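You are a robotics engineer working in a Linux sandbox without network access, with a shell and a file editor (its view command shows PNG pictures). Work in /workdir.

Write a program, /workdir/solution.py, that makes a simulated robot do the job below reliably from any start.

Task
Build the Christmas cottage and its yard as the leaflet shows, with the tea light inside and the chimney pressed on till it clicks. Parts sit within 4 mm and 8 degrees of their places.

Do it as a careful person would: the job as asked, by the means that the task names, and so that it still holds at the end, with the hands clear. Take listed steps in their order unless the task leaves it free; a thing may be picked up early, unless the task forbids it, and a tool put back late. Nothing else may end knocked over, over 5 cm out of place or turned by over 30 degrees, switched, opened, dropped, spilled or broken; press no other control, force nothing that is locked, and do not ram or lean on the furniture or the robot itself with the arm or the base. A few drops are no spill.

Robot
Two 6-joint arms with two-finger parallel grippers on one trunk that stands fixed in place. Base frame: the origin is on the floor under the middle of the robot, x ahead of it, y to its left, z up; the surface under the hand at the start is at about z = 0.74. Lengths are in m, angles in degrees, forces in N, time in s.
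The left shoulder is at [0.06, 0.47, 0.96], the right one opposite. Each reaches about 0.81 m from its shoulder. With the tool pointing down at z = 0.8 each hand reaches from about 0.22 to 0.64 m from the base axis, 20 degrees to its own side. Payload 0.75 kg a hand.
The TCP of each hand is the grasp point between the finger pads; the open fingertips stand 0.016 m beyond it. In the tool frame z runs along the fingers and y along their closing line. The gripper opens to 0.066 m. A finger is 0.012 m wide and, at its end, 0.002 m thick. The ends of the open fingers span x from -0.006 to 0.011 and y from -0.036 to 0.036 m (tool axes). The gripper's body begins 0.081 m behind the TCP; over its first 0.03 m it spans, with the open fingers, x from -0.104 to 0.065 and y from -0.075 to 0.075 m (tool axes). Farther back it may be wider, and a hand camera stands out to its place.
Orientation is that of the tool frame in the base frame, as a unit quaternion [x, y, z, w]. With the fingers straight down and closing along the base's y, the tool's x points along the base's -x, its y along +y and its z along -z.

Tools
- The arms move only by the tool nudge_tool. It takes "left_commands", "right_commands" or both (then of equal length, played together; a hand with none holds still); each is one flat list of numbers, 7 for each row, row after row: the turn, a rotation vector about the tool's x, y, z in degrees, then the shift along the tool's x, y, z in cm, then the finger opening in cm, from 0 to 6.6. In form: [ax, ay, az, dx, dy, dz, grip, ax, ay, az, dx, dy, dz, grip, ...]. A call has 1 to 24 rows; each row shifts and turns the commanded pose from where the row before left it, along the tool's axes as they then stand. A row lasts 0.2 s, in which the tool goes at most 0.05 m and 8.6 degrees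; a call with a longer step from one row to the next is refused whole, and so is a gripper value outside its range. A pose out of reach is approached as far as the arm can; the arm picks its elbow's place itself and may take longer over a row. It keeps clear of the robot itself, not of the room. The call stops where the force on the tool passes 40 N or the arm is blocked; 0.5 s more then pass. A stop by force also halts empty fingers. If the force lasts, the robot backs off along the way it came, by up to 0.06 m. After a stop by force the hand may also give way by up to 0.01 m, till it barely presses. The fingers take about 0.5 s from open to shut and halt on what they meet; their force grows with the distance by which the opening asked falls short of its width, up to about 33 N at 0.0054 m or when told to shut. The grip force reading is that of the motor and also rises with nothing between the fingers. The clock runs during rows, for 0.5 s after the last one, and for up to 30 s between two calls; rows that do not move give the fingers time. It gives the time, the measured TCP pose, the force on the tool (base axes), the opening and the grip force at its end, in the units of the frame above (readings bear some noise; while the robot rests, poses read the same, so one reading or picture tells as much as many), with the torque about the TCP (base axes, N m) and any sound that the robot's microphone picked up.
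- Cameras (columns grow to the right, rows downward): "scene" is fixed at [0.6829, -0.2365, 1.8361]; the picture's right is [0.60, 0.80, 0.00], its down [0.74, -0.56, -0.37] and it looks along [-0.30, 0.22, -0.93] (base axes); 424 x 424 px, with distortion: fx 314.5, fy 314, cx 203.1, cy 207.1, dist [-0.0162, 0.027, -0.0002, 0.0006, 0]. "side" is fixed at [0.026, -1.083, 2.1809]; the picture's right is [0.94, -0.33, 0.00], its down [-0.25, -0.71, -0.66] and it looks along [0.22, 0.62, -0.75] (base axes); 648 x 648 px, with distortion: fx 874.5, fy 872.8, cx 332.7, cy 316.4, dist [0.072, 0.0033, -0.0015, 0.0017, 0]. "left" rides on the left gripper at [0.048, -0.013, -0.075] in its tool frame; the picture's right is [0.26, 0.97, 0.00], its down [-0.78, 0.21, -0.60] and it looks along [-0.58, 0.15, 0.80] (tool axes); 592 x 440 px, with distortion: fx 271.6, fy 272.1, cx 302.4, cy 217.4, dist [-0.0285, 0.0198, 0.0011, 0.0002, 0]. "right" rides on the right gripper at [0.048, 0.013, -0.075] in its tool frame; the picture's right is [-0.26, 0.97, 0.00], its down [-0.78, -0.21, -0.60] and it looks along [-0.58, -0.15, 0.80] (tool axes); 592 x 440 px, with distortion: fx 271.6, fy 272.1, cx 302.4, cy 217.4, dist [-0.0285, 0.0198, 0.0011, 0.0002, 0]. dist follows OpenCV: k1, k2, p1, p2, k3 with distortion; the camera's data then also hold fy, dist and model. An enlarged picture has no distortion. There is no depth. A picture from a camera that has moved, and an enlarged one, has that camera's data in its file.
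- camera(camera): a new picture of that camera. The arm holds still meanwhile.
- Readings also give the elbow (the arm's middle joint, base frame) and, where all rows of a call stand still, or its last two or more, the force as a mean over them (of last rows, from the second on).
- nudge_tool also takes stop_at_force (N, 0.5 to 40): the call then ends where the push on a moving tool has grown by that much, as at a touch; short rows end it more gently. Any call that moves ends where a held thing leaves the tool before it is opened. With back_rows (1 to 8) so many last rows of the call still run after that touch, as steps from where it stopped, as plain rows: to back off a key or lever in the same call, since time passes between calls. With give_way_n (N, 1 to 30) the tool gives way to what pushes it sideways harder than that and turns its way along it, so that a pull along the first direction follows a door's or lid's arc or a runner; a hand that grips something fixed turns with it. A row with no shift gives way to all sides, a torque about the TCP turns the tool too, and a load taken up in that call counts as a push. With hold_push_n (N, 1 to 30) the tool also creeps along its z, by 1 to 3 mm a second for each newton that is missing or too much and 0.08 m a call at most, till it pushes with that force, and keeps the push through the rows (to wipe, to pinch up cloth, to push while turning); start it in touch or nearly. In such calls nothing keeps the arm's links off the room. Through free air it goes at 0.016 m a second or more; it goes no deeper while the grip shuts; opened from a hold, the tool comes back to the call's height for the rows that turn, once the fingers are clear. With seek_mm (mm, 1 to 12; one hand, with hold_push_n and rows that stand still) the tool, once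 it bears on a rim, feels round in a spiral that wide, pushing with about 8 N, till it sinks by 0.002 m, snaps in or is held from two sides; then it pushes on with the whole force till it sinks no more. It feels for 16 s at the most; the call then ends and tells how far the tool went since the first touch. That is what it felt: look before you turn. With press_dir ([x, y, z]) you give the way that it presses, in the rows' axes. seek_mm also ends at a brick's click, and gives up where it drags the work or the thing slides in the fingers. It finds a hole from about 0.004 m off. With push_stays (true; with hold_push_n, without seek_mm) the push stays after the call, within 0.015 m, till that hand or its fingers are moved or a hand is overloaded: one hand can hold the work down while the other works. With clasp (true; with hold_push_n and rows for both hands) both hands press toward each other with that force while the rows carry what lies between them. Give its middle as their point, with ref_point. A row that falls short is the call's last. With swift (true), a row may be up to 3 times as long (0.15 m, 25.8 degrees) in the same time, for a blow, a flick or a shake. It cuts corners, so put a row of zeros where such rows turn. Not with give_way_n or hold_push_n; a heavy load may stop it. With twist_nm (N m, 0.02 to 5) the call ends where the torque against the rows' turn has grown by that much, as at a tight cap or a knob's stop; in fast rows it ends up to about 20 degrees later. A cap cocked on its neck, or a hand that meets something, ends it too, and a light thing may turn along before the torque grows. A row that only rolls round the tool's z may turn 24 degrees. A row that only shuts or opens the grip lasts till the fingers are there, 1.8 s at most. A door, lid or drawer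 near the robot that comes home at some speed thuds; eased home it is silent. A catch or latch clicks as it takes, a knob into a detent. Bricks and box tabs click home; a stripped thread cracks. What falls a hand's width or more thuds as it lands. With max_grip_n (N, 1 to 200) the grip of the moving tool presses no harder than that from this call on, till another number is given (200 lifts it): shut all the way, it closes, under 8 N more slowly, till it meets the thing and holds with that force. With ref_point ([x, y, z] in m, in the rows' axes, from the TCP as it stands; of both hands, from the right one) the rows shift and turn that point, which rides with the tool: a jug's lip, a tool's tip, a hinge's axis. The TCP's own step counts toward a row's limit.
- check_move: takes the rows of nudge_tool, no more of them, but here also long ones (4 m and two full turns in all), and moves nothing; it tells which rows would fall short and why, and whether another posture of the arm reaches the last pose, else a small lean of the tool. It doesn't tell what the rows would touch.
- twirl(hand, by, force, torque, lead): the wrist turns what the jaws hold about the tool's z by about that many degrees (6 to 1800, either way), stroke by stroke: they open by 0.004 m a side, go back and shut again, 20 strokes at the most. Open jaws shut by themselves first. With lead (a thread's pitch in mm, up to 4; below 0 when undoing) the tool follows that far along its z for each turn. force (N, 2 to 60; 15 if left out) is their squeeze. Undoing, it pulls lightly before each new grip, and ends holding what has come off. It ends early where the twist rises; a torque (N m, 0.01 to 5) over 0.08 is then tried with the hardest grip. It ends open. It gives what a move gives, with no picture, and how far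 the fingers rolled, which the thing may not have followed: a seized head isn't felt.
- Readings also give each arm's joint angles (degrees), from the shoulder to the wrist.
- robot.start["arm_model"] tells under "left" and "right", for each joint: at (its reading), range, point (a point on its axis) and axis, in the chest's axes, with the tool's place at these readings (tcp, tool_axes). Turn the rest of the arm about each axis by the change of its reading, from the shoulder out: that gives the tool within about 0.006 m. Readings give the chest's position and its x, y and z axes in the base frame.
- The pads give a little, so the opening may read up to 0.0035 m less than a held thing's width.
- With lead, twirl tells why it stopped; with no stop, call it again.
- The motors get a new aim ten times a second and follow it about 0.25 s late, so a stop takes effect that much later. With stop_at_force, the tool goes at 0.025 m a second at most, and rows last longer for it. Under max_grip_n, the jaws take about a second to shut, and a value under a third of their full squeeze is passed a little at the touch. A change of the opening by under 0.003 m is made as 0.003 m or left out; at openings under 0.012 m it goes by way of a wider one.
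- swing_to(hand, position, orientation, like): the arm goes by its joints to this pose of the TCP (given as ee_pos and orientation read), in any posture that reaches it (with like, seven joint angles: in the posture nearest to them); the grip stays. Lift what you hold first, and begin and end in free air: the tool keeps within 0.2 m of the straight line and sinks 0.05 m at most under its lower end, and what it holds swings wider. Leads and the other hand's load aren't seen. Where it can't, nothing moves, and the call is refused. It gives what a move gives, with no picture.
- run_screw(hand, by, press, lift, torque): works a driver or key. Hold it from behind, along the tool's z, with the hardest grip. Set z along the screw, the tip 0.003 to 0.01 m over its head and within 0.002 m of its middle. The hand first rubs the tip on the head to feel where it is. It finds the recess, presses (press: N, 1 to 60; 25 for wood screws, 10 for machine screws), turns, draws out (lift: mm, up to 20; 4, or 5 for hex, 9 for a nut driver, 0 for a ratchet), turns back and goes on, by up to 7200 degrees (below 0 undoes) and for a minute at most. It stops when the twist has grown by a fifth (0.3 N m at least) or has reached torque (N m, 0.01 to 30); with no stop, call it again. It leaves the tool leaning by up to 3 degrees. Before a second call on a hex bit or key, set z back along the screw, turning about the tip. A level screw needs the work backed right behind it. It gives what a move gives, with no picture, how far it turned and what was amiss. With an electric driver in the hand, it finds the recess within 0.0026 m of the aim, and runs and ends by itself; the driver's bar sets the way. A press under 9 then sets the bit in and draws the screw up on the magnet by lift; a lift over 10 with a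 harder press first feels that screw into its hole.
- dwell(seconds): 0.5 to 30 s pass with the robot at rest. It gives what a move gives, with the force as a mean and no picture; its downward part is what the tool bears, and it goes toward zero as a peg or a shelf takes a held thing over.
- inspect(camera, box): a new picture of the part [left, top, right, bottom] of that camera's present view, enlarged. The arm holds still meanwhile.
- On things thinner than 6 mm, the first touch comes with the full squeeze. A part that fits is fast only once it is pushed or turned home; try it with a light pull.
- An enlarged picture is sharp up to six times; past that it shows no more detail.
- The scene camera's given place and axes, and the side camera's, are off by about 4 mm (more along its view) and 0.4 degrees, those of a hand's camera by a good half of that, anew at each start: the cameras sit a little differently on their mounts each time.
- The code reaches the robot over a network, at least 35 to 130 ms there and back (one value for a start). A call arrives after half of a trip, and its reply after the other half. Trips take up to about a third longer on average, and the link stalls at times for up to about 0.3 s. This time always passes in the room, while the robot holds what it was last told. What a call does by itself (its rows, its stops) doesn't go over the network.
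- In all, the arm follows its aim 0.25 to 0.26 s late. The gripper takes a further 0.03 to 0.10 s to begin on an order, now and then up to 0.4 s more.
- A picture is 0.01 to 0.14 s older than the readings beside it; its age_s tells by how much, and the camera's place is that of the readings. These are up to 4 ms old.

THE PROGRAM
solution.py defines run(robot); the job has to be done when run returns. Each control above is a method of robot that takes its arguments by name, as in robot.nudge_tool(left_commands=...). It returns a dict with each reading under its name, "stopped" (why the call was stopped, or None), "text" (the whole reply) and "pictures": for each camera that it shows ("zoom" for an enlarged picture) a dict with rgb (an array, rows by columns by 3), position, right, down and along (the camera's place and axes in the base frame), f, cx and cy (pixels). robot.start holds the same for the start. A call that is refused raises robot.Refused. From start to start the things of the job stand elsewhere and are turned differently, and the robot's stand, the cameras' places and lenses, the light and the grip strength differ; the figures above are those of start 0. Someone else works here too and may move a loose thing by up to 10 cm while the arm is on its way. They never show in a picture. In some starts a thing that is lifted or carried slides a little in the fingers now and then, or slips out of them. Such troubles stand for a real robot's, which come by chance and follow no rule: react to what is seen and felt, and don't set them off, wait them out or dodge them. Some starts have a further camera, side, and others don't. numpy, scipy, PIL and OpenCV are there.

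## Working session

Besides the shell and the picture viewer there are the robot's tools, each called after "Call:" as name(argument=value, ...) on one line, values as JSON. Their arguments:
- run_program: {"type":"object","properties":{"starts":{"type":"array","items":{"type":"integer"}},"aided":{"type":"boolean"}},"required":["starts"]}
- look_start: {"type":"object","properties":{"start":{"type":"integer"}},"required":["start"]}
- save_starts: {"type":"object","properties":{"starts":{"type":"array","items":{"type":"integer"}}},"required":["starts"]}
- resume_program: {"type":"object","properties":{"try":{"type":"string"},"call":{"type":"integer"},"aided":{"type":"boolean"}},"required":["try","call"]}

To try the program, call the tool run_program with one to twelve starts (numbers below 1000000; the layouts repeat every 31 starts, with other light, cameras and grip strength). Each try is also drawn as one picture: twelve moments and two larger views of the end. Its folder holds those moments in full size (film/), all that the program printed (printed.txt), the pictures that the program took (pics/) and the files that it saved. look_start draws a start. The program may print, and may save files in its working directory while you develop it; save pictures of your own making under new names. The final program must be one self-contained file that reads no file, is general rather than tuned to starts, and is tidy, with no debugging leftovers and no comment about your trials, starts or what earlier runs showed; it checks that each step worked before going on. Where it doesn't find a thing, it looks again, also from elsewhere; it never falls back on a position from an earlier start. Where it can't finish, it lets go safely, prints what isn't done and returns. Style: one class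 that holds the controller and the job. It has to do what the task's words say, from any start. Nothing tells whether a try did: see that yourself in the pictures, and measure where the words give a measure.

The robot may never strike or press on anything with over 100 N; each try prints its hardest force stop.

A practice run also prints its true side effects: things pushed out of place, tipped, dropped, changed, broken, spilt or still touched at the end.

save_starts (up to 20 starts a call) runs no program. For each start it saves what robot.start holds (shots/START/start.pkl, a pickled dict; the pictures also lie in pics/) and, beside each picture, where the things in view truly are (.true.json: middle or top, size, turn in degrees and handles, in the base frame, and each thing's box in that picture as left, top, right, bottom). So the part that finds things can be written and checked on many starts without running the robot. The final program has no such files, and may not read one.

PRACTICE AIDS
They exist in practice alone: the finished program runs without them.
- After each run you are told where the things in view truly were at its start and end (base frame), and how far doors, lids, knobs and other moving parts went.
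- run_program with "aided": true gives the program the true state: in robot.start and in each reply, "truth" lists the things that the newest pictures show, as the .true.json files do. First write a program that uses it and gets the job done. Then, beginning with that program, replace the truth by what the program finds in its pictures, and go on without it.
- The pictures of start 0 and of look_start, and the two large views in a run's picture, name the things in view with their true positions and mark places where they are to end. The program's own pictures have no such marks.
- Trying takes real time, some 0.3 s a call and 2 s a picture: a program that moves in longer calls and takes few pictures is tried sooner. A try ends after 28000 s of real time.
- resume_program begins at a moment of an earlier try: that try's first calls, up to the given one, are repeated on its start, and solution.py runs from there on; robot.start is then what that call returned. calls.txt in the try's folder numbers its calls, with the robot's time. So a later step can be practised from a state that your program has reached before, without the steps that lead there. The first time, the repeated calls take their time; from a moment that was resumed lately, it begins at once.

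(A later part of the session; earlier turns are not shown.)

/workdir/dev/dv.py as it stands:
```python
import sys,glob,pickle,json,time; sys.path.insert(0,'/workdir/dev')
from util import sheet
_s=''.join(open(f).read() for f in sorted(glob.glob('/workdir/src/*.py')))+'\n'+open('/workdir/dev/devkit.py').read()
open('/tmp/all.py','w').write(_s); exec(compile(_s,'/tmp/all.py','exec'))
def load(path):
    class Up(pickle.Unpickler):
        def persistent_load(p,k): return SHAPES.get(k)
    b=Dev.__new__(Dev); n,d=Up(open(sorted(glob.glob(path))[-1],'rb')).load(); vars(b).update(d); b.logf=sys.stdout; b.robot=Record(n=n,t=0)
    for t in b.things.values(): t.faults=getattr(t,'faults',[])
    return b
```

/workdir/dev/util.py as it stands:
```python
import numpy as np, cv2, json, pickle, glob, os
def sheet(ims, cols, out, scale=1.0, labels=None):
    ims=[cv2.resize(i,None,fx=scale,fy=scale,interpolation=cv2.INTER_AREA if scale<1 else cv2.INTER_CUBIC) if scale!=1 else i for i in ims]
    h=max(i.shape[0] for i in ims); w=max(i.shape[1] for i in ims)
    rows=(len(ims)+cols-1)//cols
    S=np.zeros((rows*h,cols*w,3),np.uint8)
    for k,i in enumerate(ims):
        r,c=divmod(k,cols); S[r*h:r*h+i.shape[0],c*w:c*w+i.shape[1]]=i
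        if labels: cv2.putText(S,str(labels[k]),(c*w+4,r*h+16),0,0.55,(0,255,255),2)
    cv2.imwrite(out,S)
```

```bash
cd /workdir && cat src/g_handle.py
```

```text
    # ------------------------------------------------------------ handling a part

    def confirm(self, arms, focus, close=None):
        """Looks, and gives up the step if a thing of the focus is not where it should be."""
        for name in self.look(arms, focus, close):
            if not self.things[name].holder:
                self.things[name].sure = False
            raise Trouble(f"the {name} is not where it was expected")

    def close_on(self, arm, item, grip):
        """Shuts the fingers on a part, which they centre between them."""
        middle = pose(None, PADS)
        off = twist_between(middle, inverse(arm.tool) @ item.pose @ grip.pose @ middle) * [1, 0, 1, 0, 1, 0]
        self.set_grip(arm, 0, max_grip_n=PARTS[item.kind].squeeze)
        self.log("closed", item.name, arm.opening * 1e3, grip.width * 1e3, off * U)
        if not max(grip.width - 0.009, 0.0012) < arm.opening < grip.width + 0.006:
            item.faults.append(grip.rank)
            self.set_grip(arm, grip.opening)
            return False
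        if item.holder:
            item.holder.load = None
        item.hold, item.holder, item.grip, item.parent = twisted(middle, off) @ inverse(grip.pose @ middle), arm, grip, None
        arm.load, item.done = item, False
        self.clicked &= item.kind != "chimney"
        self.refresh()
        self.rebind(item, self.slopes(None, 0 * Z), spread_of(0.2, 0.5))
        self.unsettle(item, 1.2)
        return True

    def take(self, item, link):
        arm, grip, within, parent = link.arm, altered(link.grip, opening=link.opening), link.grip.pose, item.parent
        arm.grip, item.pose = grip.opening, link.frame
        self.travel(arm, shifted(item.pose @ within, 0.045 * Z), room=[item.pose @ within])
        self.confirm([arm], [parent, item] if parent else [item], skin_of(item))
        self.move(arm, shifted(item.pose @ within, 0.016 * Z), pace=0.015)
        self.move(arm, shifted(item.pose @ within, 0.006 * Z), pace=0.01)
        self.move(arm, item.pose @ within, pace=0.006)
        self.settle(arm, item.pose @ within, 1.8 * MM, 2)
        if parent:
            self.unsettle(parent, 2)
        if not self.close_on(arm, item, grip):
            item.sure = False
            raise Trouble(f"the fingers missed the {item.name}")
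        self.move(arm, shifted(arm.tool, 0.02 * Z), pace=0.008, rest=0, free=False)
        housed = parent is self.things["base"]
        self.move(arm, shifted(arm.tool, max(0.025, housed * PARTS[item.kind].entry) * Z), pace=0.015, rest=2)

    def hand_over(self, item, meeting):
        """Passes the held part to the other hand."""
        giver, taker, opening = item.holder, self.partner(item.holder), item.grip.opening
        item.hold = meeting.hold
        self.travel(giver, meeting.frame @ inverse(item.hold))
        taker.grip = meeting.grip.opening
        self.travel(taker, backed(item.pose @ meeting.grip.pose, 0.06), alone=True)
        self.unsettle(item, 2)
        self.confirm([giver, taker], [item], skin_of(item))
        self.move(taker, backed(item.pose @ meeting.grip.pose, 0.025), pace=0.015)
        self.look([taker], [item])
        self.move(taker, backed(item.pose @ meeting.grip.pose, 0.008), pace=0.01)
        self.move(taker, item.pose @ meeting.grip.pose, pace=0.006)
        self.settle(taker, item.pose @ meeting.grip.pose, 1.5 * MM, 3)
        passed = self.close_on(taker, item, meeting.grip)
        if passed:
            self.set_grip(giver, opening)
        leaving = giver if passed else taker
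        self.move(leaving, backed(leaving.tool, 0.06), pace=0.015, rest=2)
        if not passed:
            raise Trouble(f"the other hand missed the {item.name}")
        self.confirm([giver, taker], [item], skin_of(item))

    def fit_in(self, item, parent, link):
        """Sets the held part into its seat and lets it go. The other hand watches."""
        arm, helper, entry = item.holder, self.partner(item.holder), PARTS[item.kind].entry
        spot, base = inverse(parent.pose) @ link.frame, self.things["base"]
        support = base if parent.name == "roof" else parent
        feet = item.shape.skin[item.shape.skin[:, 2] < item.shape.skin[:, 2].min() + MM]
        wide = np.ptp(feet[:, 0]) > 0.05

        def over(height, aside=0 * Z):
            return shifted(parent.pose @ spot, height * Z + aside) @ inverse(item.hold)

        def error():
            return twist_between(parent.pose @ spot, item.pose)

        def entered():
            heights = (carry(item.pose, feet) - carry(parent.pose @ spot, feet))[:, 2]
            return error()[2] < max(entry - 0.0035, 0.0025) and (item.kind in FLAT_FOOTED or heights.max() < entry - 0.002)

        def look(close=False, size=0):
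            mouth = carry(shifted(parent.pose @ spot, entry * Z), item.shape.skin[item.shape.skin[:, 2] < 0.02])
            self.unsettle(support, min(size, 0.7))
            self.unsettle(item, size)
            self.confirm(watchers, [support, item], np.vstack([mouth, skin_of(item)]) if close else None)

        self.travel(arm, over(entry + 0.03), room=[over(0)])
        busy = [piece for height in (0, entry + 0.03) for piece in arm_things(arm.hand, over(height), link.opening)]
        views = self.viewpoints(helper, [moved(item, shifted(link.frame, height * Z)) for height in (entry, 0)],
                                link.frame[:3, 3] + (entry + feet[0, 2]) * Z, 0.2, over(0)[:3, 1], busy)
        watchers = [helper, arm] if self.watch_from(views, alone=True) else [arm]
        look(size=2)
        link = self.easiest(arm, item, [parent.pose @ spot], self.held_grip(item), entry + 0.01)
        if not link:
            raise Trouble(f"the {item.name} sits badly in the fingers")
        drift = 0 * Z
        for attempt in range(12):
            closing = unit(arm.tool[:3, 1] * [1, 1, 0])
            aside = np.sqrt(max(attempt - 2, 0)) * MM * (1.2 * np.cos(2.4 * attempt) * np.cross(Z, closing)
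                                                         + 0.7 * np.sin(2.4 * attempt) * closing)
            self.move(arm, over(entry + 0.013), pace=0.01, rest=2)
            if attempt % 4 == 0:
                look(close=True)
            for height in (0.008, 0.003):
                self.move(arm, over(entry + height, aside - drift), pace=0.005)
            self.log("hover", error() * U)
            self.move(arm, over(entry - 0.0015, aside - drift), pace=0.003, free=False)
            self.log("touch", error() * U)
            drift += 0.25 * (error()[:3] - aside) * [1, 1, 0]
            self.press(arm, arm.aim, 4, 0.5 * MM)
            self.log("press", error() * U, 4)
            if not (wide or entered()) and error()[2] < entry - 1.2 * MM and norm(error()[:2]) < 1.6 * MM + norm(aside):
                self.press(arm, arm.aim, 2.5, 2.5 * MM)
                self.log("press", error() * U, 10)
            sunk = entered()
            if sunk and wide:
                look(size=1.5)
                self.log("level", error() * U)
            if entered() and self.lower(arm, over, error, look):
                break
            self.move(arm, shifted(arm.tool, (entry + 0.02 - error()[2]) * Z), pace=0.008, rest=0, free=False)
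            if sunk or attempt % 4 == 1:
                look(size=1)
        else:
            raise Trouble(f"the {item.name} doesn't go in")
        self.let_go(arm, link.opening, parent)
        self.unsettle(support, 1)
        self.confirm(watchers, [support, item], skin_of(item))
        self.log("RESULT", item.name, error() * U)

    def lower(self, arm, over, error, look):
        """Lowers a part that has begun to go in; tells whether it got down to its seat."""
        kind = PARTS[arm.load.kind]
        jams, enough = 0, (0.0015, 0.004, 0.005) if kind.round else (0.0015, 0.002, kind.entry / 4)
        while jams < 3:
            height = error()[2] - 0.012 if error()[2] > 0.016 else -0.002 - 0.0015 * jams
            self.move(arm, over(height), pace=0.006, free=False)
            self.log("lower", height * 1e3, error() * U)
            if height < 0 or error()[2] > height + 0.004:
                look(size=0.7)
                self.log("lowered", error() * U)
                if error()[2] < enough[jams]:
                    return True
                if norm(error()[3:]) > 5 * DEG and not kind.round:
                    break
                jams += 1
        return False

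    def press_home(self, item):
        """Presses the chimney down with the shut fingers, ever harder, till it is heard to click."""
        top = item.shape.skin[:, 2].max()
        grips = [Record(pose=grip_pose(Z * (top + 0.006), 0, 0, tilt), width=0, opening=0.006) for tilt in (0, 15, -15, 30, -30, 45, -45)]
        links = [self.easiest(arm, item, ways_round(item.pose, 24), grip, 0.04) for arm in self.arms.values() for grip in grips]
        if not any(links):
            raise Trouble(f"the {item.name} can't be pressed")
        link = min(filter(None, links), key=lambda link: link.cost - 6 * (link.frame @ link.grip.pose)[2, 2] ** 2)
        arm, within = link.arm, inverse(item.pose) @ link.frame @ link.grip.pose
        arm.grip = 0.04
        self.travel(arm, shifted(item.pose @ within, 0.035 * Z), room=[item.pose @ within])
        self.confirm([arm], [self.things["base"], item], skin_of(item))
        arm.grip = 0.004
        for height in (0.01, 0, -0.007):
            self.move(arm, shifted(item.pose @ within, height * Z), pace=0.006, free=height >= 0)
        start = arm.aim
        for force in (6, 12, 18, 24, 30, 36):
            reply = self.press(arm, start, force)
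            self.log("home", force, (inverse(item.pose) @ arm.tool @ inverse(within))[:3, 3] * 1e3, reply[arm.hand + "_ft_force"])
            if self.clicked or reply["stopped"] or carry(arm.tool, 0.017 * Z)[2] < item.pose[2, 3] + top - 0.01:
                break
        self.press(arm, start, 0)
        arm.grip = 0.04
        self.move(arm, shifted(item.pose @ within, 0.035 * Z), pace=0.012, rest=2, free=False)
        self.unsettle(item, 2)
        self.confirm([arm], [self.things["base"], item], skin_of(item))
        self.log("HOME", error := difference(item.kind, self.things["roof"].pose @ flat(0, 0, 60.5), item.pose) * U)

    def set_down(self, item, link):
        """Puts the held part down on level ground."""
        arm = item.holder
        self.travel(arm, shifted(link.frame, 0.04 * Z) @ inverse(item.hold), room=[link.frame @ inverse(item.hold)])
        self.unsettle(item, 2)
        self.look([arm], [item], skin_of(item))
        for height in (0.012, -0.001):
            self.move(arm, shifted(link.frame, height * Z) @ inverse(item.hold), pace=0.006, free=height > 0)
        self.let_go(arm, link.opening)
        self.confirm([arm], [item], skin_of(item))

    def let_go(self, arm, opening, parent=None):
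        """Opens the fingers and draws them up, clear of the part."""
        item = self.unload(arm, spread_of(1.5, 2), parent)
        self.set_grip(arm, opening)
        rise = skin_of(item)[:, 2].max() - carry(arm.tool, PADS)[2] + 0.025
        self.move(arm, shifted(arm.tool, min(rise, 0.04) * Z), pace=0.012, rest=2)
```

```bash
cd /workdir && cat src/h_job.py dev/devkit.py dev/exp15.py dev/t29.py
```

```text
    # ------------------------------------------------------------ the job

    def seated(self, item, parent, spot):
        error = difference(item.kind, parent.pose @ spot, item.pose)
        return not item.holder and norm(error[:2]) < 3 * MM and abs(error[2]) < 3.5 * MM and norm(error[3:]) < 6 * DEG

    def plan_for(self, item, seat):
        return self.plan(item, ways_round(seat, PARTS[item.kind].turns), PARTS[item.kind].entry + 0.02)

    def plan_aside(self, item):
        """A plan that takes a part away from the base, to stand or lie there."""
        for around in ([0.45, -0.5], [0.45, -0.3], [0.4, 0.4], [0.3, -0.3], [0.3, 0.3]):
            for place in islice(self.free_places(item, np.array(around), 0.04), 1):
                level, goals = skin_of(moved(item, place))[:, 2].min(), ways_round(place, 12) * (item.kind in FLAT_FOOTED)
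                for yaw in range(0, 360, 30) if item.kind not in ("tea light", "roof") else ():
                    for frame in ways_round(flat(0, 0, 0, yaw) @ pose(turn(X * (104 if "tree" in item.kind else 92) * DEG)), 4):
                        lying = moved(item, frame)
                        goals.append(shifted(frame, np.r_[(place[:3, 3] - middle_of(lying))[:2], level - skin_of(lying)[:, 2].min()]))
                plan = self.plan(item, goals, 0.04, final=False)
                if plan:
                    return plan
        return None

    def bring(self, item, planner):
        """Gets a part into the hand that can take it to its goal, and gives the last link of the plan, if there is one."""
        for _ in range(8):
            plan = planner()
            if not plan:
                return None
            if not item.holder:
                self.take(item, plan.start)
            elif plan.meeting:
                self.hand_over(item, plan.meeting)
            elif not plan.stopover:
                return plan.end
            elif plan.board:
                self.fit_in(item, plan.board, plan.end)
            else:
                self.set_down(item, plan.end)
        raise Trouble(f"the {item.name} doesn't get into a useful grip")

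    def recover(self):
        """After some trouble: takes the hands up out of the work, and makes sure of the robot's command."""
        for arm in self.arms.values():
            if gap(self.bulk(arm, arm.tool), self.others(arm.load), 0.015) < 0.015 or not arm.synced:
                self.follow(arm, self.raised(arm, arm.tool, arm.tool[2, 3] + 0.05) or [arm.joints], 0.015, free=False)
            if not arm.synced:
                self.swing(arm, tool_at(arm.hand, arm.joints))

    def persist(self, step, *arguments):
        """Tries a step till it says that it is done; a board that has been lost is found again first."""
        reason = "it doesn't stay done"
        for _ in range(TRIES):
            try:
                for board in map(self.things.get, BOARDS):
                    for index in range(len(OUTLOOKS)):
                        if not board.sure:
                            self.find_board(board, self.outlook(index))
                if step(*arguments):
                    return
            except Trouble as trouble:
                reason = trouble
                self.log("TROUBLE", trouble)
                self.recover()
                self.doubt()
        raise Trouble(reason)

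    def build(self, name, parent, spot):
        """Does one step of the leaflet; tells whether the part is now in its place."""
        item, parent = self.things[name], self.things[parent]
        self.locate(parent)
        self.locate(item)
        if not self.seated(item, parent, spot):
            link = self.bring(item, lambda: self.plan_for(item, parent.pose @ spot))
            if link:
                self.fit_in(item, parent, link)
            else:
                self.make_room(item, parent.pose @ spot)
        if name == "chimney" and not self.clicked and self.seated(item, parent, spot):
            self.press_home(item)
        item.done = self.seated(item, parent, spot) and (name != "chimney" or self.clicked)
        if item.done:
            self.put(item, item.pose, SEATED, parent)
        return item.done

    def lay_aside(self, item):
        """Puts a part out of the way."""
        self.locate(item)
        self.log("ASIDE", item.name)
        link = self.bring(item, lambda: self.plan_aside(item))
        if not link:
            raise Trouble(f"no grip gets hold of the {item.name}")
        self.set_down(item, link)
        return True

    def make_room(self, item, seat):
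        """For a part that can't be taken to its seat: lays aside a neighbour that hinders it, or else the part itself."""
        for other in map(self.things.get, LOOSE + ("snowman", "lamp")):
            if not (item.holder or other is item or other.done) and gap([other], [item, moved(item, seat)], 0.09) < 0.09:
                frame, other.pose = other.pose, NOWHERE
                hinders, other.pose = self.plan_for(item, seat), frame
                if hinders:
                    return self.persist(self.lay_aside, other)
        return self.persist(self.lay_aside, item)

    def hemmed_in(self, shift):
        """The loose parts that the cottage would put out of reach before their turn, were the base slid by that much."""
        base, room, items = self.things["base"], self.fixed, []
        home, base.pose = base.pose, shifted(base.pose, shift)
        seats, built = {"base": base.pose}, []
        for name, parent, spot in STEPS:
            item, seats[name] = self.things[name], seats[parent] @ spot
            if name in LOOSE[1:] and gap([item], built + [base], 0.1) < 0.1:
                self.fixed = room + built
                plan = self.plan_for(item, seats[name])
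                if not plan or plan.start.cost > 5:
                    items.append(item)
            built.append(thing(item.kind, seats[name]))
        self.fixed, base.pose = room, home
        return items

    def in_the_way(self, shift, items):
        """Those of these things that the base would come too near, were it slid by that much."""
        base = self.things["base"]
        swept = [moved(base, shifted(base.pose, share * shift)) for share in (1, 0.75, 0.5, 0.25)]
        return (item for item in items if gap(swept, [item], 0.012) < np.clip(gap([base], [item], 0.012) - 2 * MM, -5 * MM, 0.01))

    def best_shift(self, names):
        """The shift that takes the base past these things, as near as can be to where both hands reach all of it."""
        base, table = self.things["base"], self.fixed[0].shape.solids[0]
        near = table.low[0] - 0.02 + base.pose[0, 3] - skin_of(base)[:, 0].min()
        ideal = np.array([max(near, 0.375), 0.04, base.pose[2, 3]]) - base.pose[:3, 3]
        shifts = sorted(ideal + lattice((0.01 * X, 20), (0.01 * Y, 12)), key=lambda shift: norm((shift - ideal) * [1.5, 1, 1]))
        return next((shift for shift in shifts
                     if shift[0] >= ideal[0] and not any(self.in_the_way(shift, map(self.things.get, names)))), 0 * Z)

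    def clear_way(self):
        """Lays aside the loose parts that lean on the base, keep it from being slid, or would be hemmed in by it."""
        loose = [self.things[name] for name in LOOSE]
        for item in loose[1:]:
            with suppress(Trouble):
                self.locate(item)
        shift, free = self.best_shift(BOARDS[1:] + LOOSE), self.best_shift(BOARDS[1:])
        shift = free if norm(free - shift) > 0.025 else shift * (norm(shift) > 0.025)
        leaning = [item for item in loose[1:] if gap([self.things["base"]], [item], 0.003) < 0.003]
        for item in {item.name: item for item in (*leaning, *self.in_the_way(shift, loose), *self.hemmed_in(shift))}.values():
            with suppress(Trouble):
                self.persist(self.lay_aside, item)

    def draw_base(self):
        """Slides the base by its ring toward where both hands reach all of it; tells whether it was there already."""
        base, shift = self.things["base"], self.best_shift(BOARDS[1:] + LOOSE)
        self.log("drag", base.pose[:3, 3], shift)
        if norm(shift) < 0.025:
            return True
        ring = base.pose @ flat(0, 35)
        choices = [(self.strain(arm, tool) + self.strain(arm, shifted(tool, shift)) + ((tilt - 15) / 25) ** 2, arm, tool)
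                   for arm in self.arms.values() for spin in range(0, 360, 15) for tilt in (0, 15, 30, 45)
                   for tool in [ring @ grip_pose(Z * 5 * MM * np.sin(tilt * DEG), 0, spin, tilt)]]
        cost, arm, tool = next((choice for choice in sorted(choices, key=lambda choice: choice[0]) if all(
            gap(arm_things(choice[1].hand, shifted(choice[2], share * shift), WIDE), self.others(base, self.fixed[0]), 0.01) >= 0.01
            for share in (0, 0.5, 1))), (np.inf, None, None))
        if cost == np.inf:
            return True
        within, arm.grip = inverse(base.pose) @ tool, WIDE
        self.travel(arm, shifted(tool, 0.05 * Z), room=[tool, shifted(tool, shift)])
        self.confirm([arm], [base])
        self.move(arm, shifted(base.pose @ within, 0.015 * Z), pace=0.015)
        self.move(arm, shifted(base.pose @ within, 0.005 * Z), pace=0.01)
        self.move(arm, shifted(base.pose @ within, -0.001 * Z), pace=0.005, free=False)
        self.set_grip(arm, 0, max_grip_n=200)
        for item in map(self.things.get, LOOSE):
            item.sure &= gap([base], [item], 0.012) >= 0.012
        start = arm.tool
        self.log("ring", arm.opening * 1e3)
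        if arm.opening > 0.04:
            low = shifted(start, -0.003 * Z)
            self.follow(arm, self.line(arm, low, shifted(low, shift + 0.008 * unit(shift)), 0.01), 0.012, free=False)
            self.relocate(base, shifted(base.pose, (arm.tool - start)[:3, 3] * [1, 1, 0]), ROUGHLY)
        self.set_grip(arm, WIDE)
        self.move(arm, shifted(arm.tool, 0.08 * Z), rest=2)
        self.confirm([arm], [base])
        return False

    def review(self):
        """Looks the whole work over from both sides, and notes which parts don't show in their places."""
        base, shares = self.things["base"], {}
        parts = self.family(base)[1:]
        for arm in self.arms.values():
            if self.watch_from(self.viewpoints(arm, self.family(base), base.pose[:3, 3] + 0.03 * Z, 0.3, elevation=50)):
                for item in parts:
                    self.unsettle(item, 1)
                for name, share in self.observe(self.enlarge(self.shoot(arm.hand), skin_of(base)), self.family(base)).items():
                    shares[name] = max(share, shares.get(name, 0))
        for name, parent, spot in STEPS:
            item = self.things[name]
            self.log("REVIEW", name, shares.get(name, -1.0), difference(item.kind, self.things[parent].pose @ spot, item.pose) * U)
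            item.sure = shares.get(name, 1) > 0.4
            item.done = item.sure and self.seated(item, self.things[parent], spot)
        return True

    def assemble(self):
        self.survey()
        self.log("SURVEYED")
        for _ in range(2):
            self.clear_way()
            self.persist(self.draw_base)
        for _ in range(2):
            for step in self.left_to_do():
                self.persist(self.build, *step)
            self.persist(self.review)

    def left_to_do(self):
        return [step for step in STEPS if step[0] not in self.things or not self.things[step[0]].done]

    def finish(self):
        """Puts down what the hands still hold, and takes them clear."""
        for arm in self.arms.values():
            with suppress(Trouble):
                if arm.load:
                    self.persist(self.lay_aside, arm.load)
        for arm in self.arms.values():
            with suppress(Trouble):
                self.travel(arm, self.rest_pose(arm))

    def work(self):
        try:
            self.assemble()
        except (Trouble, self.robot.Refused) as trouble:
            print(f"Stopped: {trouble}.")
        self.finish()
        missing = [name for name, _, _ in self.left_to_do()]
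        print(f"Not in place: {', '.join(missing)}." if missing else "The cottage and its yard are built.")
import pickle,time,os,traceback
np.set_printoptions(precision=2,suppress=True,linewidth=200)
U=np.array([1e3]*3+[1/DEG]*3)
def draw(view,things,targets=None,scale=1,spacing=3):
    im=cv2.resize(np.clip(view.rgb[...,::-1],0,255).astype(np.uint8),None,fx=scale,fy=scale,interpolation=cv2.INTER_CUBIC)
    e=outline(view,things,targets or things,spacing)
    if not len(e.points): return im
    off,sure=find_edges(view,e,2.5)
    for p,o,s in zip(project(view,e.points),off,sure):
        c=(0,255,0) if s>0.1 and abs(o)<1.6 else (255,0,255)
        q=np.round((p+0.5)*scale-0.5).astype(int); im[max(q[1],0):q[1]+1+(scale>1),max(q[0],0):q[0]+1+(scale>1)]=c
    return im
CAP=1450
class Counted:
    def __init__(s,robot): s.r=robot; s.start=robot.start; s.Refused=robot.Refused; s.n=0; s.truth={}; s.t=0; s.last=robot.start
    def __getattr__(s,name):
        f=getattr(s.r,name)
        def call(**k):
            s.n+=1
            if s.n>CAP: raise RuntimeError('call cap')
            r=f(**k); s.t=r.get('time_s',s.t); s.last=r; return r
        return call
class Dev(Builder):
    def __init__(s,robot):
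        s.logf=open('log.txt','w'); s.moves=[]; s.k=0; s.t0=time.time(); s.keep=True
        if {'left','right'}<=set(robot.start.get('pictures') or ()): super().__init__(Counted(robot))
        else: s.robot=Counted(robot)
    def log(s,*a):
        print('[%d %.0fs]'%(s.robot.n,s.robot.t),*[('%.2f'%x if isinstance(x,float) else x) for x in a],file=s.logf,flush=True)
    def note(s,t): s.notes=getattr(s,'notes',[])+[t]
    def send(s,arm,aims,rest=0,**o):
        before=(arm.aim.copy(),arm.joints.copy()); r=super().send(arm,aims,rest,**o)
        s.moves.append((arm.hand,before,aims,arm.aim.copy(),arm.joints.copy(),o,r['stopped'],s.robot.n))
        return r
    def seek(s,shot,item):
        n=len(s.fits); s.fits=[]; before=item.pose; got=super().seek(shot,item)
        s.log('  seek#%d'%s.k,item.name,*['%.2f/%d(%.1f)'%(r.overall,r.seen.sum(),norm(r.change[:3])*1e3) for r,_ in s.fits],'->',difference(item.kind,before,item.pose)*U)
        s.aimed(shot); cv2.imwrite('see/%03d.jpg'%s.k,np.hstack([draw(v,s.others(),[item])[:min(u.size[1] for u in shot.views)] for v in shot.views]),[1,90]); s.k+=1
        return got
    def recover(s):
        s.save('trouble'); super().recover()
    def doubt(s):
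        s.log('  doubt'); super().doubt()
    def read(s,r):
        extra=[l for l in r['text'].split('\n') if not l.startswith(('time_s','left_','right_','chest','head pan','left joints','right joints','stops so far'))]
        if s.robot.n and extra: s.log('  reply',extra,*([r['left_ft_force'],r['right_ft_force']] if r['stopped'] else []))
        return super().read(r)
    def hand_over(s,item,meeting):
        super().hand_over(item,meeting); s.log('passed',item.name)
    def fit(s,shot,targets,others=None):
        r=super().fit(shot,targets,others); s.lastfit=(r,targets); s.fits=getattr(s,'fits',[])[-5:]+[(r,targets)]; return r
    def correct(s,slopes,expected,change,left):
        s.lastfit=next(f for f in s.fits if f[0].slopes is slopes); super().correct(slopes,expected,change,left)
    def observe(s,shot,targets,others=None):
        got=super().observe(shot,targets,others); r,T=s.lastfit; d=r.change.reshape(-1,6)*U
        s.log('  see#%d'%s.k,shot.camera[0],'sur %.1f'%np.sqrt(r.change@np.linalg.solve(r.expected,r.change)),' '.join('%s%s:%d/%d(%.1f)'%('' if got.get(t.name,0)>=.55 else '~',t.name[:4]+t.name[-1]*t.name[-1].isdigit(),f,n,norm(x[:3])) for t,f,n,x in zip(T,r.found,r.seen,d) if n>=12 and (t.holder or t.name in BOARDS or t.name==getattr(s,'current','') or f<.55*n)),
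              ' '.join('!%s:%.2f'%(t.name,got[t.name]) for t in targets if not any(t is u for u in T) and t.name in got))
        if s.keep:
            s.aimed(shot); os.makedirs('see',exist_ok=True)
            cv2.imwrite('see/%03d.jpg'%s.k,np.hstack([draw(v,others+targets if others else s.others(),targets)[:min(u.size[1] for u in shot.views)] for v in shot.views]),[1,90])
            if len(shot.views)>1 and shot.arm:
                v=shot.views[-1]; s.dump('see/%03d.pkl'%s.k,Record(view=Record(**{**vars(v),'rgb':cv2.imencode('.jpg',v.rgb.astype(np.uint8),[1,96])[1]}),things={n:moved(t,t.pose) for n,t in s.things.items()},fixed=s.fixed,held=[t.name for t in s.things.values() if t.holder]))
        s.k+=1
        return got
    def plan(s,item,*a,**k):
        t=time.process_time(); p=super().plan(item,*a,**k); tl=lambda g:'%d/r%d'%(np.degrees(np.arctan2(-g.pose[2,0],-g.pose[2,2])),g.rank)
        s.log('PLAN',item.name,'%.1fs'%(time.process_time()-t),*(('start',p.start.arm.hand,tl(p.start.grip),float(p.start.cost),'end',p.end.arm.hand,tl(p.end.grip),float(p.end.cost),'meet %s %.1f'%(tl(p.meeting.grip),p.meeting.cost) if p.meeting else 'STOP %s'%(p.end.frame[:3,3]*1e3).round() if p.stopover else '','= %.1f'%p.cost) if p else ('none',)))
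        return p
    def pinpoint(s,item):
        before=item.pose; shots=super().pinpoint(item); s.aimed(shots[-1]); os.makedirs('see',exist_ok=True)
        cv2.imwrite('see/pin%03d.jpg'%s.k,np.hstack([draw(h.views[-1],s.others(),[item])[:424] for h in shots]),[1,90])
        s.log('PIN#%d'%s.k,item.name,item.sure,middle_of(item)*1e3,'tilt %.0f'%np.degrees(np.arccos(item.pose[2,2].clip(-1,1))),*getattr(s,'notes',[])); s.notes=[]
        s.k+=1
        if not item.sure: s.pin=(item.name,before,shots); s.save('pin'); del s.pin
        return shots
    def dump(s,path,obj):
        class P(pickle.Pickler):
            def persistent_id(p,o): return 'marks' if isinstance(o,np.ndarray) and o.ndim==2 and o.shape[1]==14 else next((k for k,v in SHAPES.items() if v is o),None) if isinstance(o,Record) and hasattr(o,'solids') else None
        with open(path,'wb') as f: P(f).dump(obj)
    def save(s,name):
        s.dump('cp_%s_%d.pkl'%(name.replace(' ',''),s.robot.n),(s.robot.n,{k:v for k,v in vars(s).items() if k not in('robot','logf','fits','lastfit')+('moves',)*(name!='end')}))
    def restore(s,path):
        class Up(pickle.Unpickler):
            def persistent_load(p,k): return SHAPES.get(k)
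        n,d=Up(open(path,'rb')).load(); d.pop('t0'); vars(s).update(d); s.robot.n=n
def truths(reply):
    t=reply.get('truth') or []
    return t['things'] if isinstance(t,dict) else t
def run(robot):
    b=Dev(robot)
    try: body(b)
    except Exception: traceback.print_exc(file=b.logf); print('EXC')
    b.save('end')
def body(b):
    b.survey(); b.save('survey')
    for _ in range(2):
        b.clear_way(); b.save('cleared'); b.persist(b.draw_base)
    b.save('drag')
    for name,parent,spot in [STEPS[i] for i in ORDER]:
        b.current=name; b.log('=====',name,'%.0fs real'%(time.time()-b.t0))
        try:
            b.persist(b.build,name,parent,spot); b.save(name)
        except Trouble as t:
            b.log('GAVE UP',name,t); b.save('fail'+name)
            for a in b.arms.values():
                if a.load: b.persist(b.lay_aside,a.load)
    if len(ORDER)==18: b.persist(b.review)
    b.finish()
ORDER=list(range(18))
# recovery of a held part that slid or pivoted, on saved enlarged views
from dv import *
class Up(pickle.Unpickler):
    def persistent_load(p,k): return SHAPES.get(k)
rng=np.random.default_rng(0); res={}
for f in sorted(glob.glob('../runs/027_start1[13]/see/*.pkl'))[int(sys.argv[1])::int(sys.argv[2])]:
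    r=Up(open(f,'rb')).load()
    if not r.held: continue
    v=r.view; v.rgb=cv2.imdecode(v.rgb,1).astype(np.float32); it=r.things[r.held[0]]
    others=[t for t in r.things.values() if t is not it]+r.fixed
    fs=[h for h in v.hands if h.kind=='finger']; fg=min(fs,key=lambda h:norm(h.pose[:3,3]-middle_of(it))); R=fg.pose[:3,:3]
    own=norm(v.pose[:3,3]-fg.pose[:3,3])<.1
    pad=carry(fg.pose,PADS); L=lever(it.pose[:3,3]-pad)@both(R); S=L@spread_of((1,.2,1),(.5,1.5,.5))@L.T
    def fit(t,size):
        E=size**2*S+spread_of(.4,.2); c=search(v,others,[t],E); c=align([v],others,[t],E,c,(7,4)).change; a=align([v],others,[t],E,c,(5,2.5))
        return (a.found.sum()+15)/(a.seen.sum()+20),twisted(t.pose,a.change)
    s0,p0=fit(it,1); out=[]
    for tw in (np.zeros(6),np.r_[0,0,-.01,0,0,0],L@np.r_[0,0,0,0,20*DEG*rng.choice([-1,1]),0],L@np.r_[.005,0,0,0,0,0]):
        t=moved(it,twisted(p0,tw)); best=fit(t,2); first=best[0]; tot=4
        if best[0]<.75:
            for size in (3,6,10):
                tot+=size**2; a=fit(t,tot**.5)
                if a[0]>max(best[0]+.1,.6): best=a
        e=norm(best[1][:3,3]-p0[:3,3])*1e3; out.append('%.2f>%.2f %4.1f%s'%(first,best[0],e,'*' if e>2.5 else ' '))
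    print(f[17:],'%-11s'%it.name,'own' if own else 'oth','%.2f |'%s0,' | '.join(out),flush=True)
```

```bash
cd /workdir/dev && export OMP_NUM_THREADS=1 OPENBLAS_NUM_THREADS=1 && cat dv.py && ls ../runs/027_start1[13]/see/*.pkl | wc -l && time python t29.py 0 7 | head -40; du -sh ../runs; df -h /workdir | tail -1
```

```text
import sys,glob,pickle,json,time; sys.path.insert(0,'/workdir/dev')
from util import sheet
_s=''.join(open(f).read() for f in sorted(glob.glob('/workdir/src/*.py')))+'\n'+open('/workdir/dev/devkit.py').read()
open('/tmp/all.py','w').write(_s); exec(compile(_s,'/tmp/all.py','exec'))
def load(path):
    class Up(pickle.Unpickler):
        def persistent_load(p,k): return SHAPES.get(k)
    b=Dev.__new__(Dev); n,d=Up(open(sorted(glob.glob(path))[-1],'rb')).load(); vars(b).update(d); b.logf=sys.stdout; b.robot=Record(n=n,t=0)
    for t in b.things.values(): t.faults=getattr(t,'faults',[])
    return b
205
11/see/086.pkl gable 2     own 0.91 | 0.91>0.91  0.1  | 0.83>0.83  9.5* | 0.43>0.74 20.5* | 0.89>0.89  0.1 
11/see/121.pkl roof        oth 0.79 | 0.79>0.79  0.0  | 0.79>0.79  0.1  | 0.14>0.79  0.0  | 0.75>0.75  1.4 
11/see/157.pkl pink tree   oth 0.86 | 0.88>0.88  0.1  | 0.60>0.86  0.1  | 0.31>0.87  0.3  | 0.84>0.84  0.7 
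11/see/178.pkl red tree    own 0.89 | 0.87>0.87  0.7  | 0.67>0.78  4.3* | 0.73>0.86  2.3  | 0.87>0.87  1.5 
11/see/187.pkl snowman     own 0.91 | 0.91>0.91  0.0  | 0.20>0.91  0.1  | 0.36>0.91  0.3  | 0.91>0.91  0.3 
11/see/199.pkl lamp        oth 0.97 | 0.97>0.97  0.0  | 0.40>0.96  0.2  | 0.40>0.96  0.3  | 0.96>0.96  0.7 
11/see/223.pkl fence 2     own 0.92 | 0.92>0.92  0.2  | 0.51>0.87  2.9* | 0.51>0.92  0.4  | 0.87>0.87  1.1 
13/see/080.pkl gable 1     oth 0.95 | 0.95>0.95  0.1  | 0.55>0.95  0.0  | 0.39>0.95  0.1  | 0.95>0.95  0.0 
13/see/137.pkl roof        own 0.92 | 0.92>0.92  0.0  | 0.76>0.76  7.8* | 0.39>0.92  0.0  | 0.87>0.87  5.4*
13/see/155.pkl chimney     own 0.92 | 0.92>0.92  0.0  | 0.63>0.92  0.3  | 0.39>0.92  0.1  | 0.93>0.93  0.2 
13/see/168.pkl green tree  oth 0.90 | 0.89>0.89  0.4  | 0.63>0.81  4.8* | 0.78>0.78  7.5* | 0.87>0.87  4.6*
13/see/182.pkl pink tree   own 0.87 | 0.87>0.87  0.3  | 0.76>0.76  8.6* | 0.64>0.85  0.5  | 0.87>0.87  0.1 
13/see/241.pkl fence 1     oth 0.93 | 0.93>0.93  0.3  | 0.52>0.81  5.7* | 0.68>0.68  9.8* | 0.87>0.87  3.3*
1.1G	../runs
/dev/vda        252G  2.8G   79G   4% /
real	0m7.281s
user	0m7.285s
sys	0m0.220s
```

```bash
cd /workdir && cat dev/sm dev/lr && grep -n "=====" runs/027_start7/log.txt | head -20
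```

```text
#!/usr/bin/env python3
# usage: sm RUN [START..] : one line per step
import sys,glob,re
run='%03d'%int(sys.argv[1])
for d in sorted(glob.glob(f'/workdir/runs/{run}_start*'),key=lambda d:int(d.split('start')[1])):
    s=d.split('start')[1]
    if sys.argv[2:] and s not in sys.argv[2:]: continue
    out=[]; cur=['pre',0,0,[],0]
    def flush():
        n,taps,ho,tr,c=cur
        t=[]
        for x in tr:
            if t and t[-1][0]==x: t[-1][1]+=1
            else: t.append([x,1])
        out.append(n.replace(' ','')+':%d'%taps+'H'*ho+(' @%s['%c+'; '.join(x+('*%d'%k if k>1 else '') for x,k in t)+']' if t else ''))
    for l in open(d+'/log.txt'):
        m=re.match(r'\[(\d+) \d+s\] (.*)',l)
        if not m:
            if re.match(r'\S*(Error|Trouble|Refused)',l): cur[3].append('EXC '+l.strip()[:80])
            continue
        c,t=m.groups()
        if t.startswith('====='): flush(); cur=[re.sub(r' \d+s real','',t[6:]),0,0,[],c]
        elif t.startswith('touch'): cur[1]+=1
        elif t.startswith('passed'): cur[2]+=1
        elif t.startswith('TROUBLE'): cur[3].append(t[8:].replace('the ','').replace(cur[0],'X').replace('is not where it was expected','?').replace('no grip takes X to its place','noplan'))
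        elif t.startswith(('GAVE UP','NOT ','ASIDE')): cur[3].append(t[:7] if t[0]=='G' else t[:40])
        elif t.startswith('  reply'): cur[3].append('<'+re.sub(r"[\[\]']|None |sound: ",'',t[8:])[:40]+'>')
    flush(); print(s+':',' '.join(out))
#!/bin/bash
# usage: lr RUN START FROM TO [WIDTH]: log lines of these calls
grep -v "reply None .'head[^']*'.$" /workdir/runs/$(printf %03d $((10#$1)))_start$2/log.txt | awk -v a=$3 -v b=$4 '{n=substr($1,2)+0} n>=a && n<=b' | cut -c1-${5:-170}
52:[102 188s] ===== post 1 312s real
86:[160 265s] ===== post 2 406s real
115:[203 340s] ===== post 3 494s real
134:[237 390s] ===== post 4 547s real
153:[271 445s] ===== tea light 606s real
172:[309 515s] ===== gable 1 681s real
198:[353 590s] ===== gable 2 753s real
225:[390 634s] ===== window wall 803s real
252:[433 702s] ===== door wall 885s real
483:[732 1117s] ===== roof 1545s real
511:[782 1195s] ===== chimney 1619s real
543:[854 1333s] ===== green tree 1757s real
566:[901 1427s] ===== pink tree 1858s real
601:[968 1564s] ===== red tree 2001s real
696:[1108 1792s] ===== snowman 2328s real
715:[1143 1851s] ===== lamp 2391s real
734:[1179 1920s] ===== fence 1 2464s real
785:[1267 2048s] ===== fence 2 2617s real
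```

```bash
cd /workdir && dev/lr 27 7 433 480 200
```

```text
[433 702s]   see#121 l sur 2.5 base:468/489(0.3) rack:23/23(0.4) wind:191/194(0.5) 
[433 702s] RESULT window wall [ 0.46 -1.05  0.29  0.04 -0.29  0.25]
[433 702s] ===== door wall 885s real
[433 702s] PLAN door wall 0.2s start left 0/r0 0.00 end left 0/r0 0.03  = 0.2
[437 714s]   see#122 l sur 1.1 base:30/30(0.5) rack:231/231(0.6) door:289/331(0.6) 
[442 721s] closed door wall 2.70 4.00 [ 0.94 -0.    0.07  0.   -0.12  0.  ]
[444 724s] PLAN door wall 0.0s start left 0/r0 0.00 end left 0/r0 0.00  = 0.2
[452 755s]   see#123 r sur 1.6 base:207/215(0.5) boar:29/29(0.5) rack:64/70(0.6) door:35/63(2.6) 
[453 755s]   see#124 l sur 1.0 base:216/234(0.1) door:20/24(0.2) 
[456 758s]   see#125 r sur 2.3 base:220/226(0.1) boar:28/29(0.1) rack:98/105(0.5) ~post4:37/76(0.2) ~door:126/252(0.4) 
[456 758s]   see#126 r sur 1.5 base:220/226(0.1) boar:28/29(0.0) rack:97/106(0.1) ~post4:37/77(0.0) ~door:134/248(1.5) 
[456 758s]   see#127 r sur 1.3 base:220/226(0.1) boar:28/29(0.0) rack:97/106(0.1) ~post4:37/77(0.0) door:151/248(0.9) 
[458 758s]   see#128 l sur 2.4 base:504/533(0.6) ~door:36/70(0.9) 
[460 763s] hover [ 0.03  0.05 72.78 -0.03 -0.18 -0.05]
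[461 765s] touch [-0.02 -1.33 69.33 -0.27 -0.11 -0.03]
[462 766s] press [-1.48  0.62 62.09  0.46  0.46 -0.01] 4.50
[463 766s]   see#129 r sur 1.2 base:207/215(0.1) boar:28/29(0.1) rack:64/70(0.1) door:41/64(1.6) 
[464 766s]   see#130 l sur 0.8 base:215/226(0.1) door:17/28(0.4) !post 2:0.30
[464 766s] level [-1.2   1.13 60.39  0.4   0.2   0.1 ]
[465 768s] lower 48.39 [ 0.01 -0.82 49.13  0.01  0.01 -0.26]
[466 770s] lower 37.13 [ 0.27 -1.32 37.43  0.02 -0.01 -0.28]
[467 771s] lower 25.43 [ 0.63 -0.81 26.12  0.03 -0.03 -0.22]
[468 773s] lower 14.12 [ 1.11 -0.91 15.63 -0.04  0.04 -0.16]
[469 774s] lower -2.00 [ 3.17 -1.51  9.75 -0.52 -0.31  0.05]
[470 774s]   see#131 r sur 1.3 base:168/186(0.4) boar:28/29(0.1) rack:64/70(0.1) door:32/54(1.0) 
[471 774s]   see#132 l sur 1.1 base:257/264(0.3) !post 2:0.19 !door wall:0.31
[471 774s] lowered [ 2.88 -0.21  9.26 -0.03 -0.3  -0.03]
[472 776s] lower -3.50 [ 3.59 -1.17  9.14 -0.67 -0.6   0.17]
[473 776s]   see#133 r sur 1.1 base:168/186(0.1) boar:29/29(0.1) rack:64/70(0.1) door:31/52(0.9) 
[474 776s]   see#134 l sur 0.9 base:257/265(0.1) !post 2:0.28 !door wall:0.30
[474 776s] lowered [ 3.47 -0.12  8.92 -0.2  -0.56  0.06]
[475 779s] lower -5.00 [ 3.42 -0.53  8.83 -0.41 -0.37 -0.09]
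[476 779s]   see#135 r sur 0.8 base:168/186(0.1) boar:29/29(0.1) rack:64/70(0.1) door:31/54(0.3) 
[477 779s]   see#136 l sur 0.9 base:257/265(0.3) !post 2:0.22 !door wall:0.32
[477 779s] lowered [ 3.28 -0.23  8.92 -0.23 -0.32 -0.03]
[479 784s]   see#137 r sur 1.2 base:209/216(0.4) boar:29/29(0.1) rack:65/70(0.1) gabl2:8/17(0.4) door:40/64(1.2) 
[480 784s]   see#138 l sur 0.8 base:225/242(0.4) door:23/31(0.6) !post 2:0.31
```

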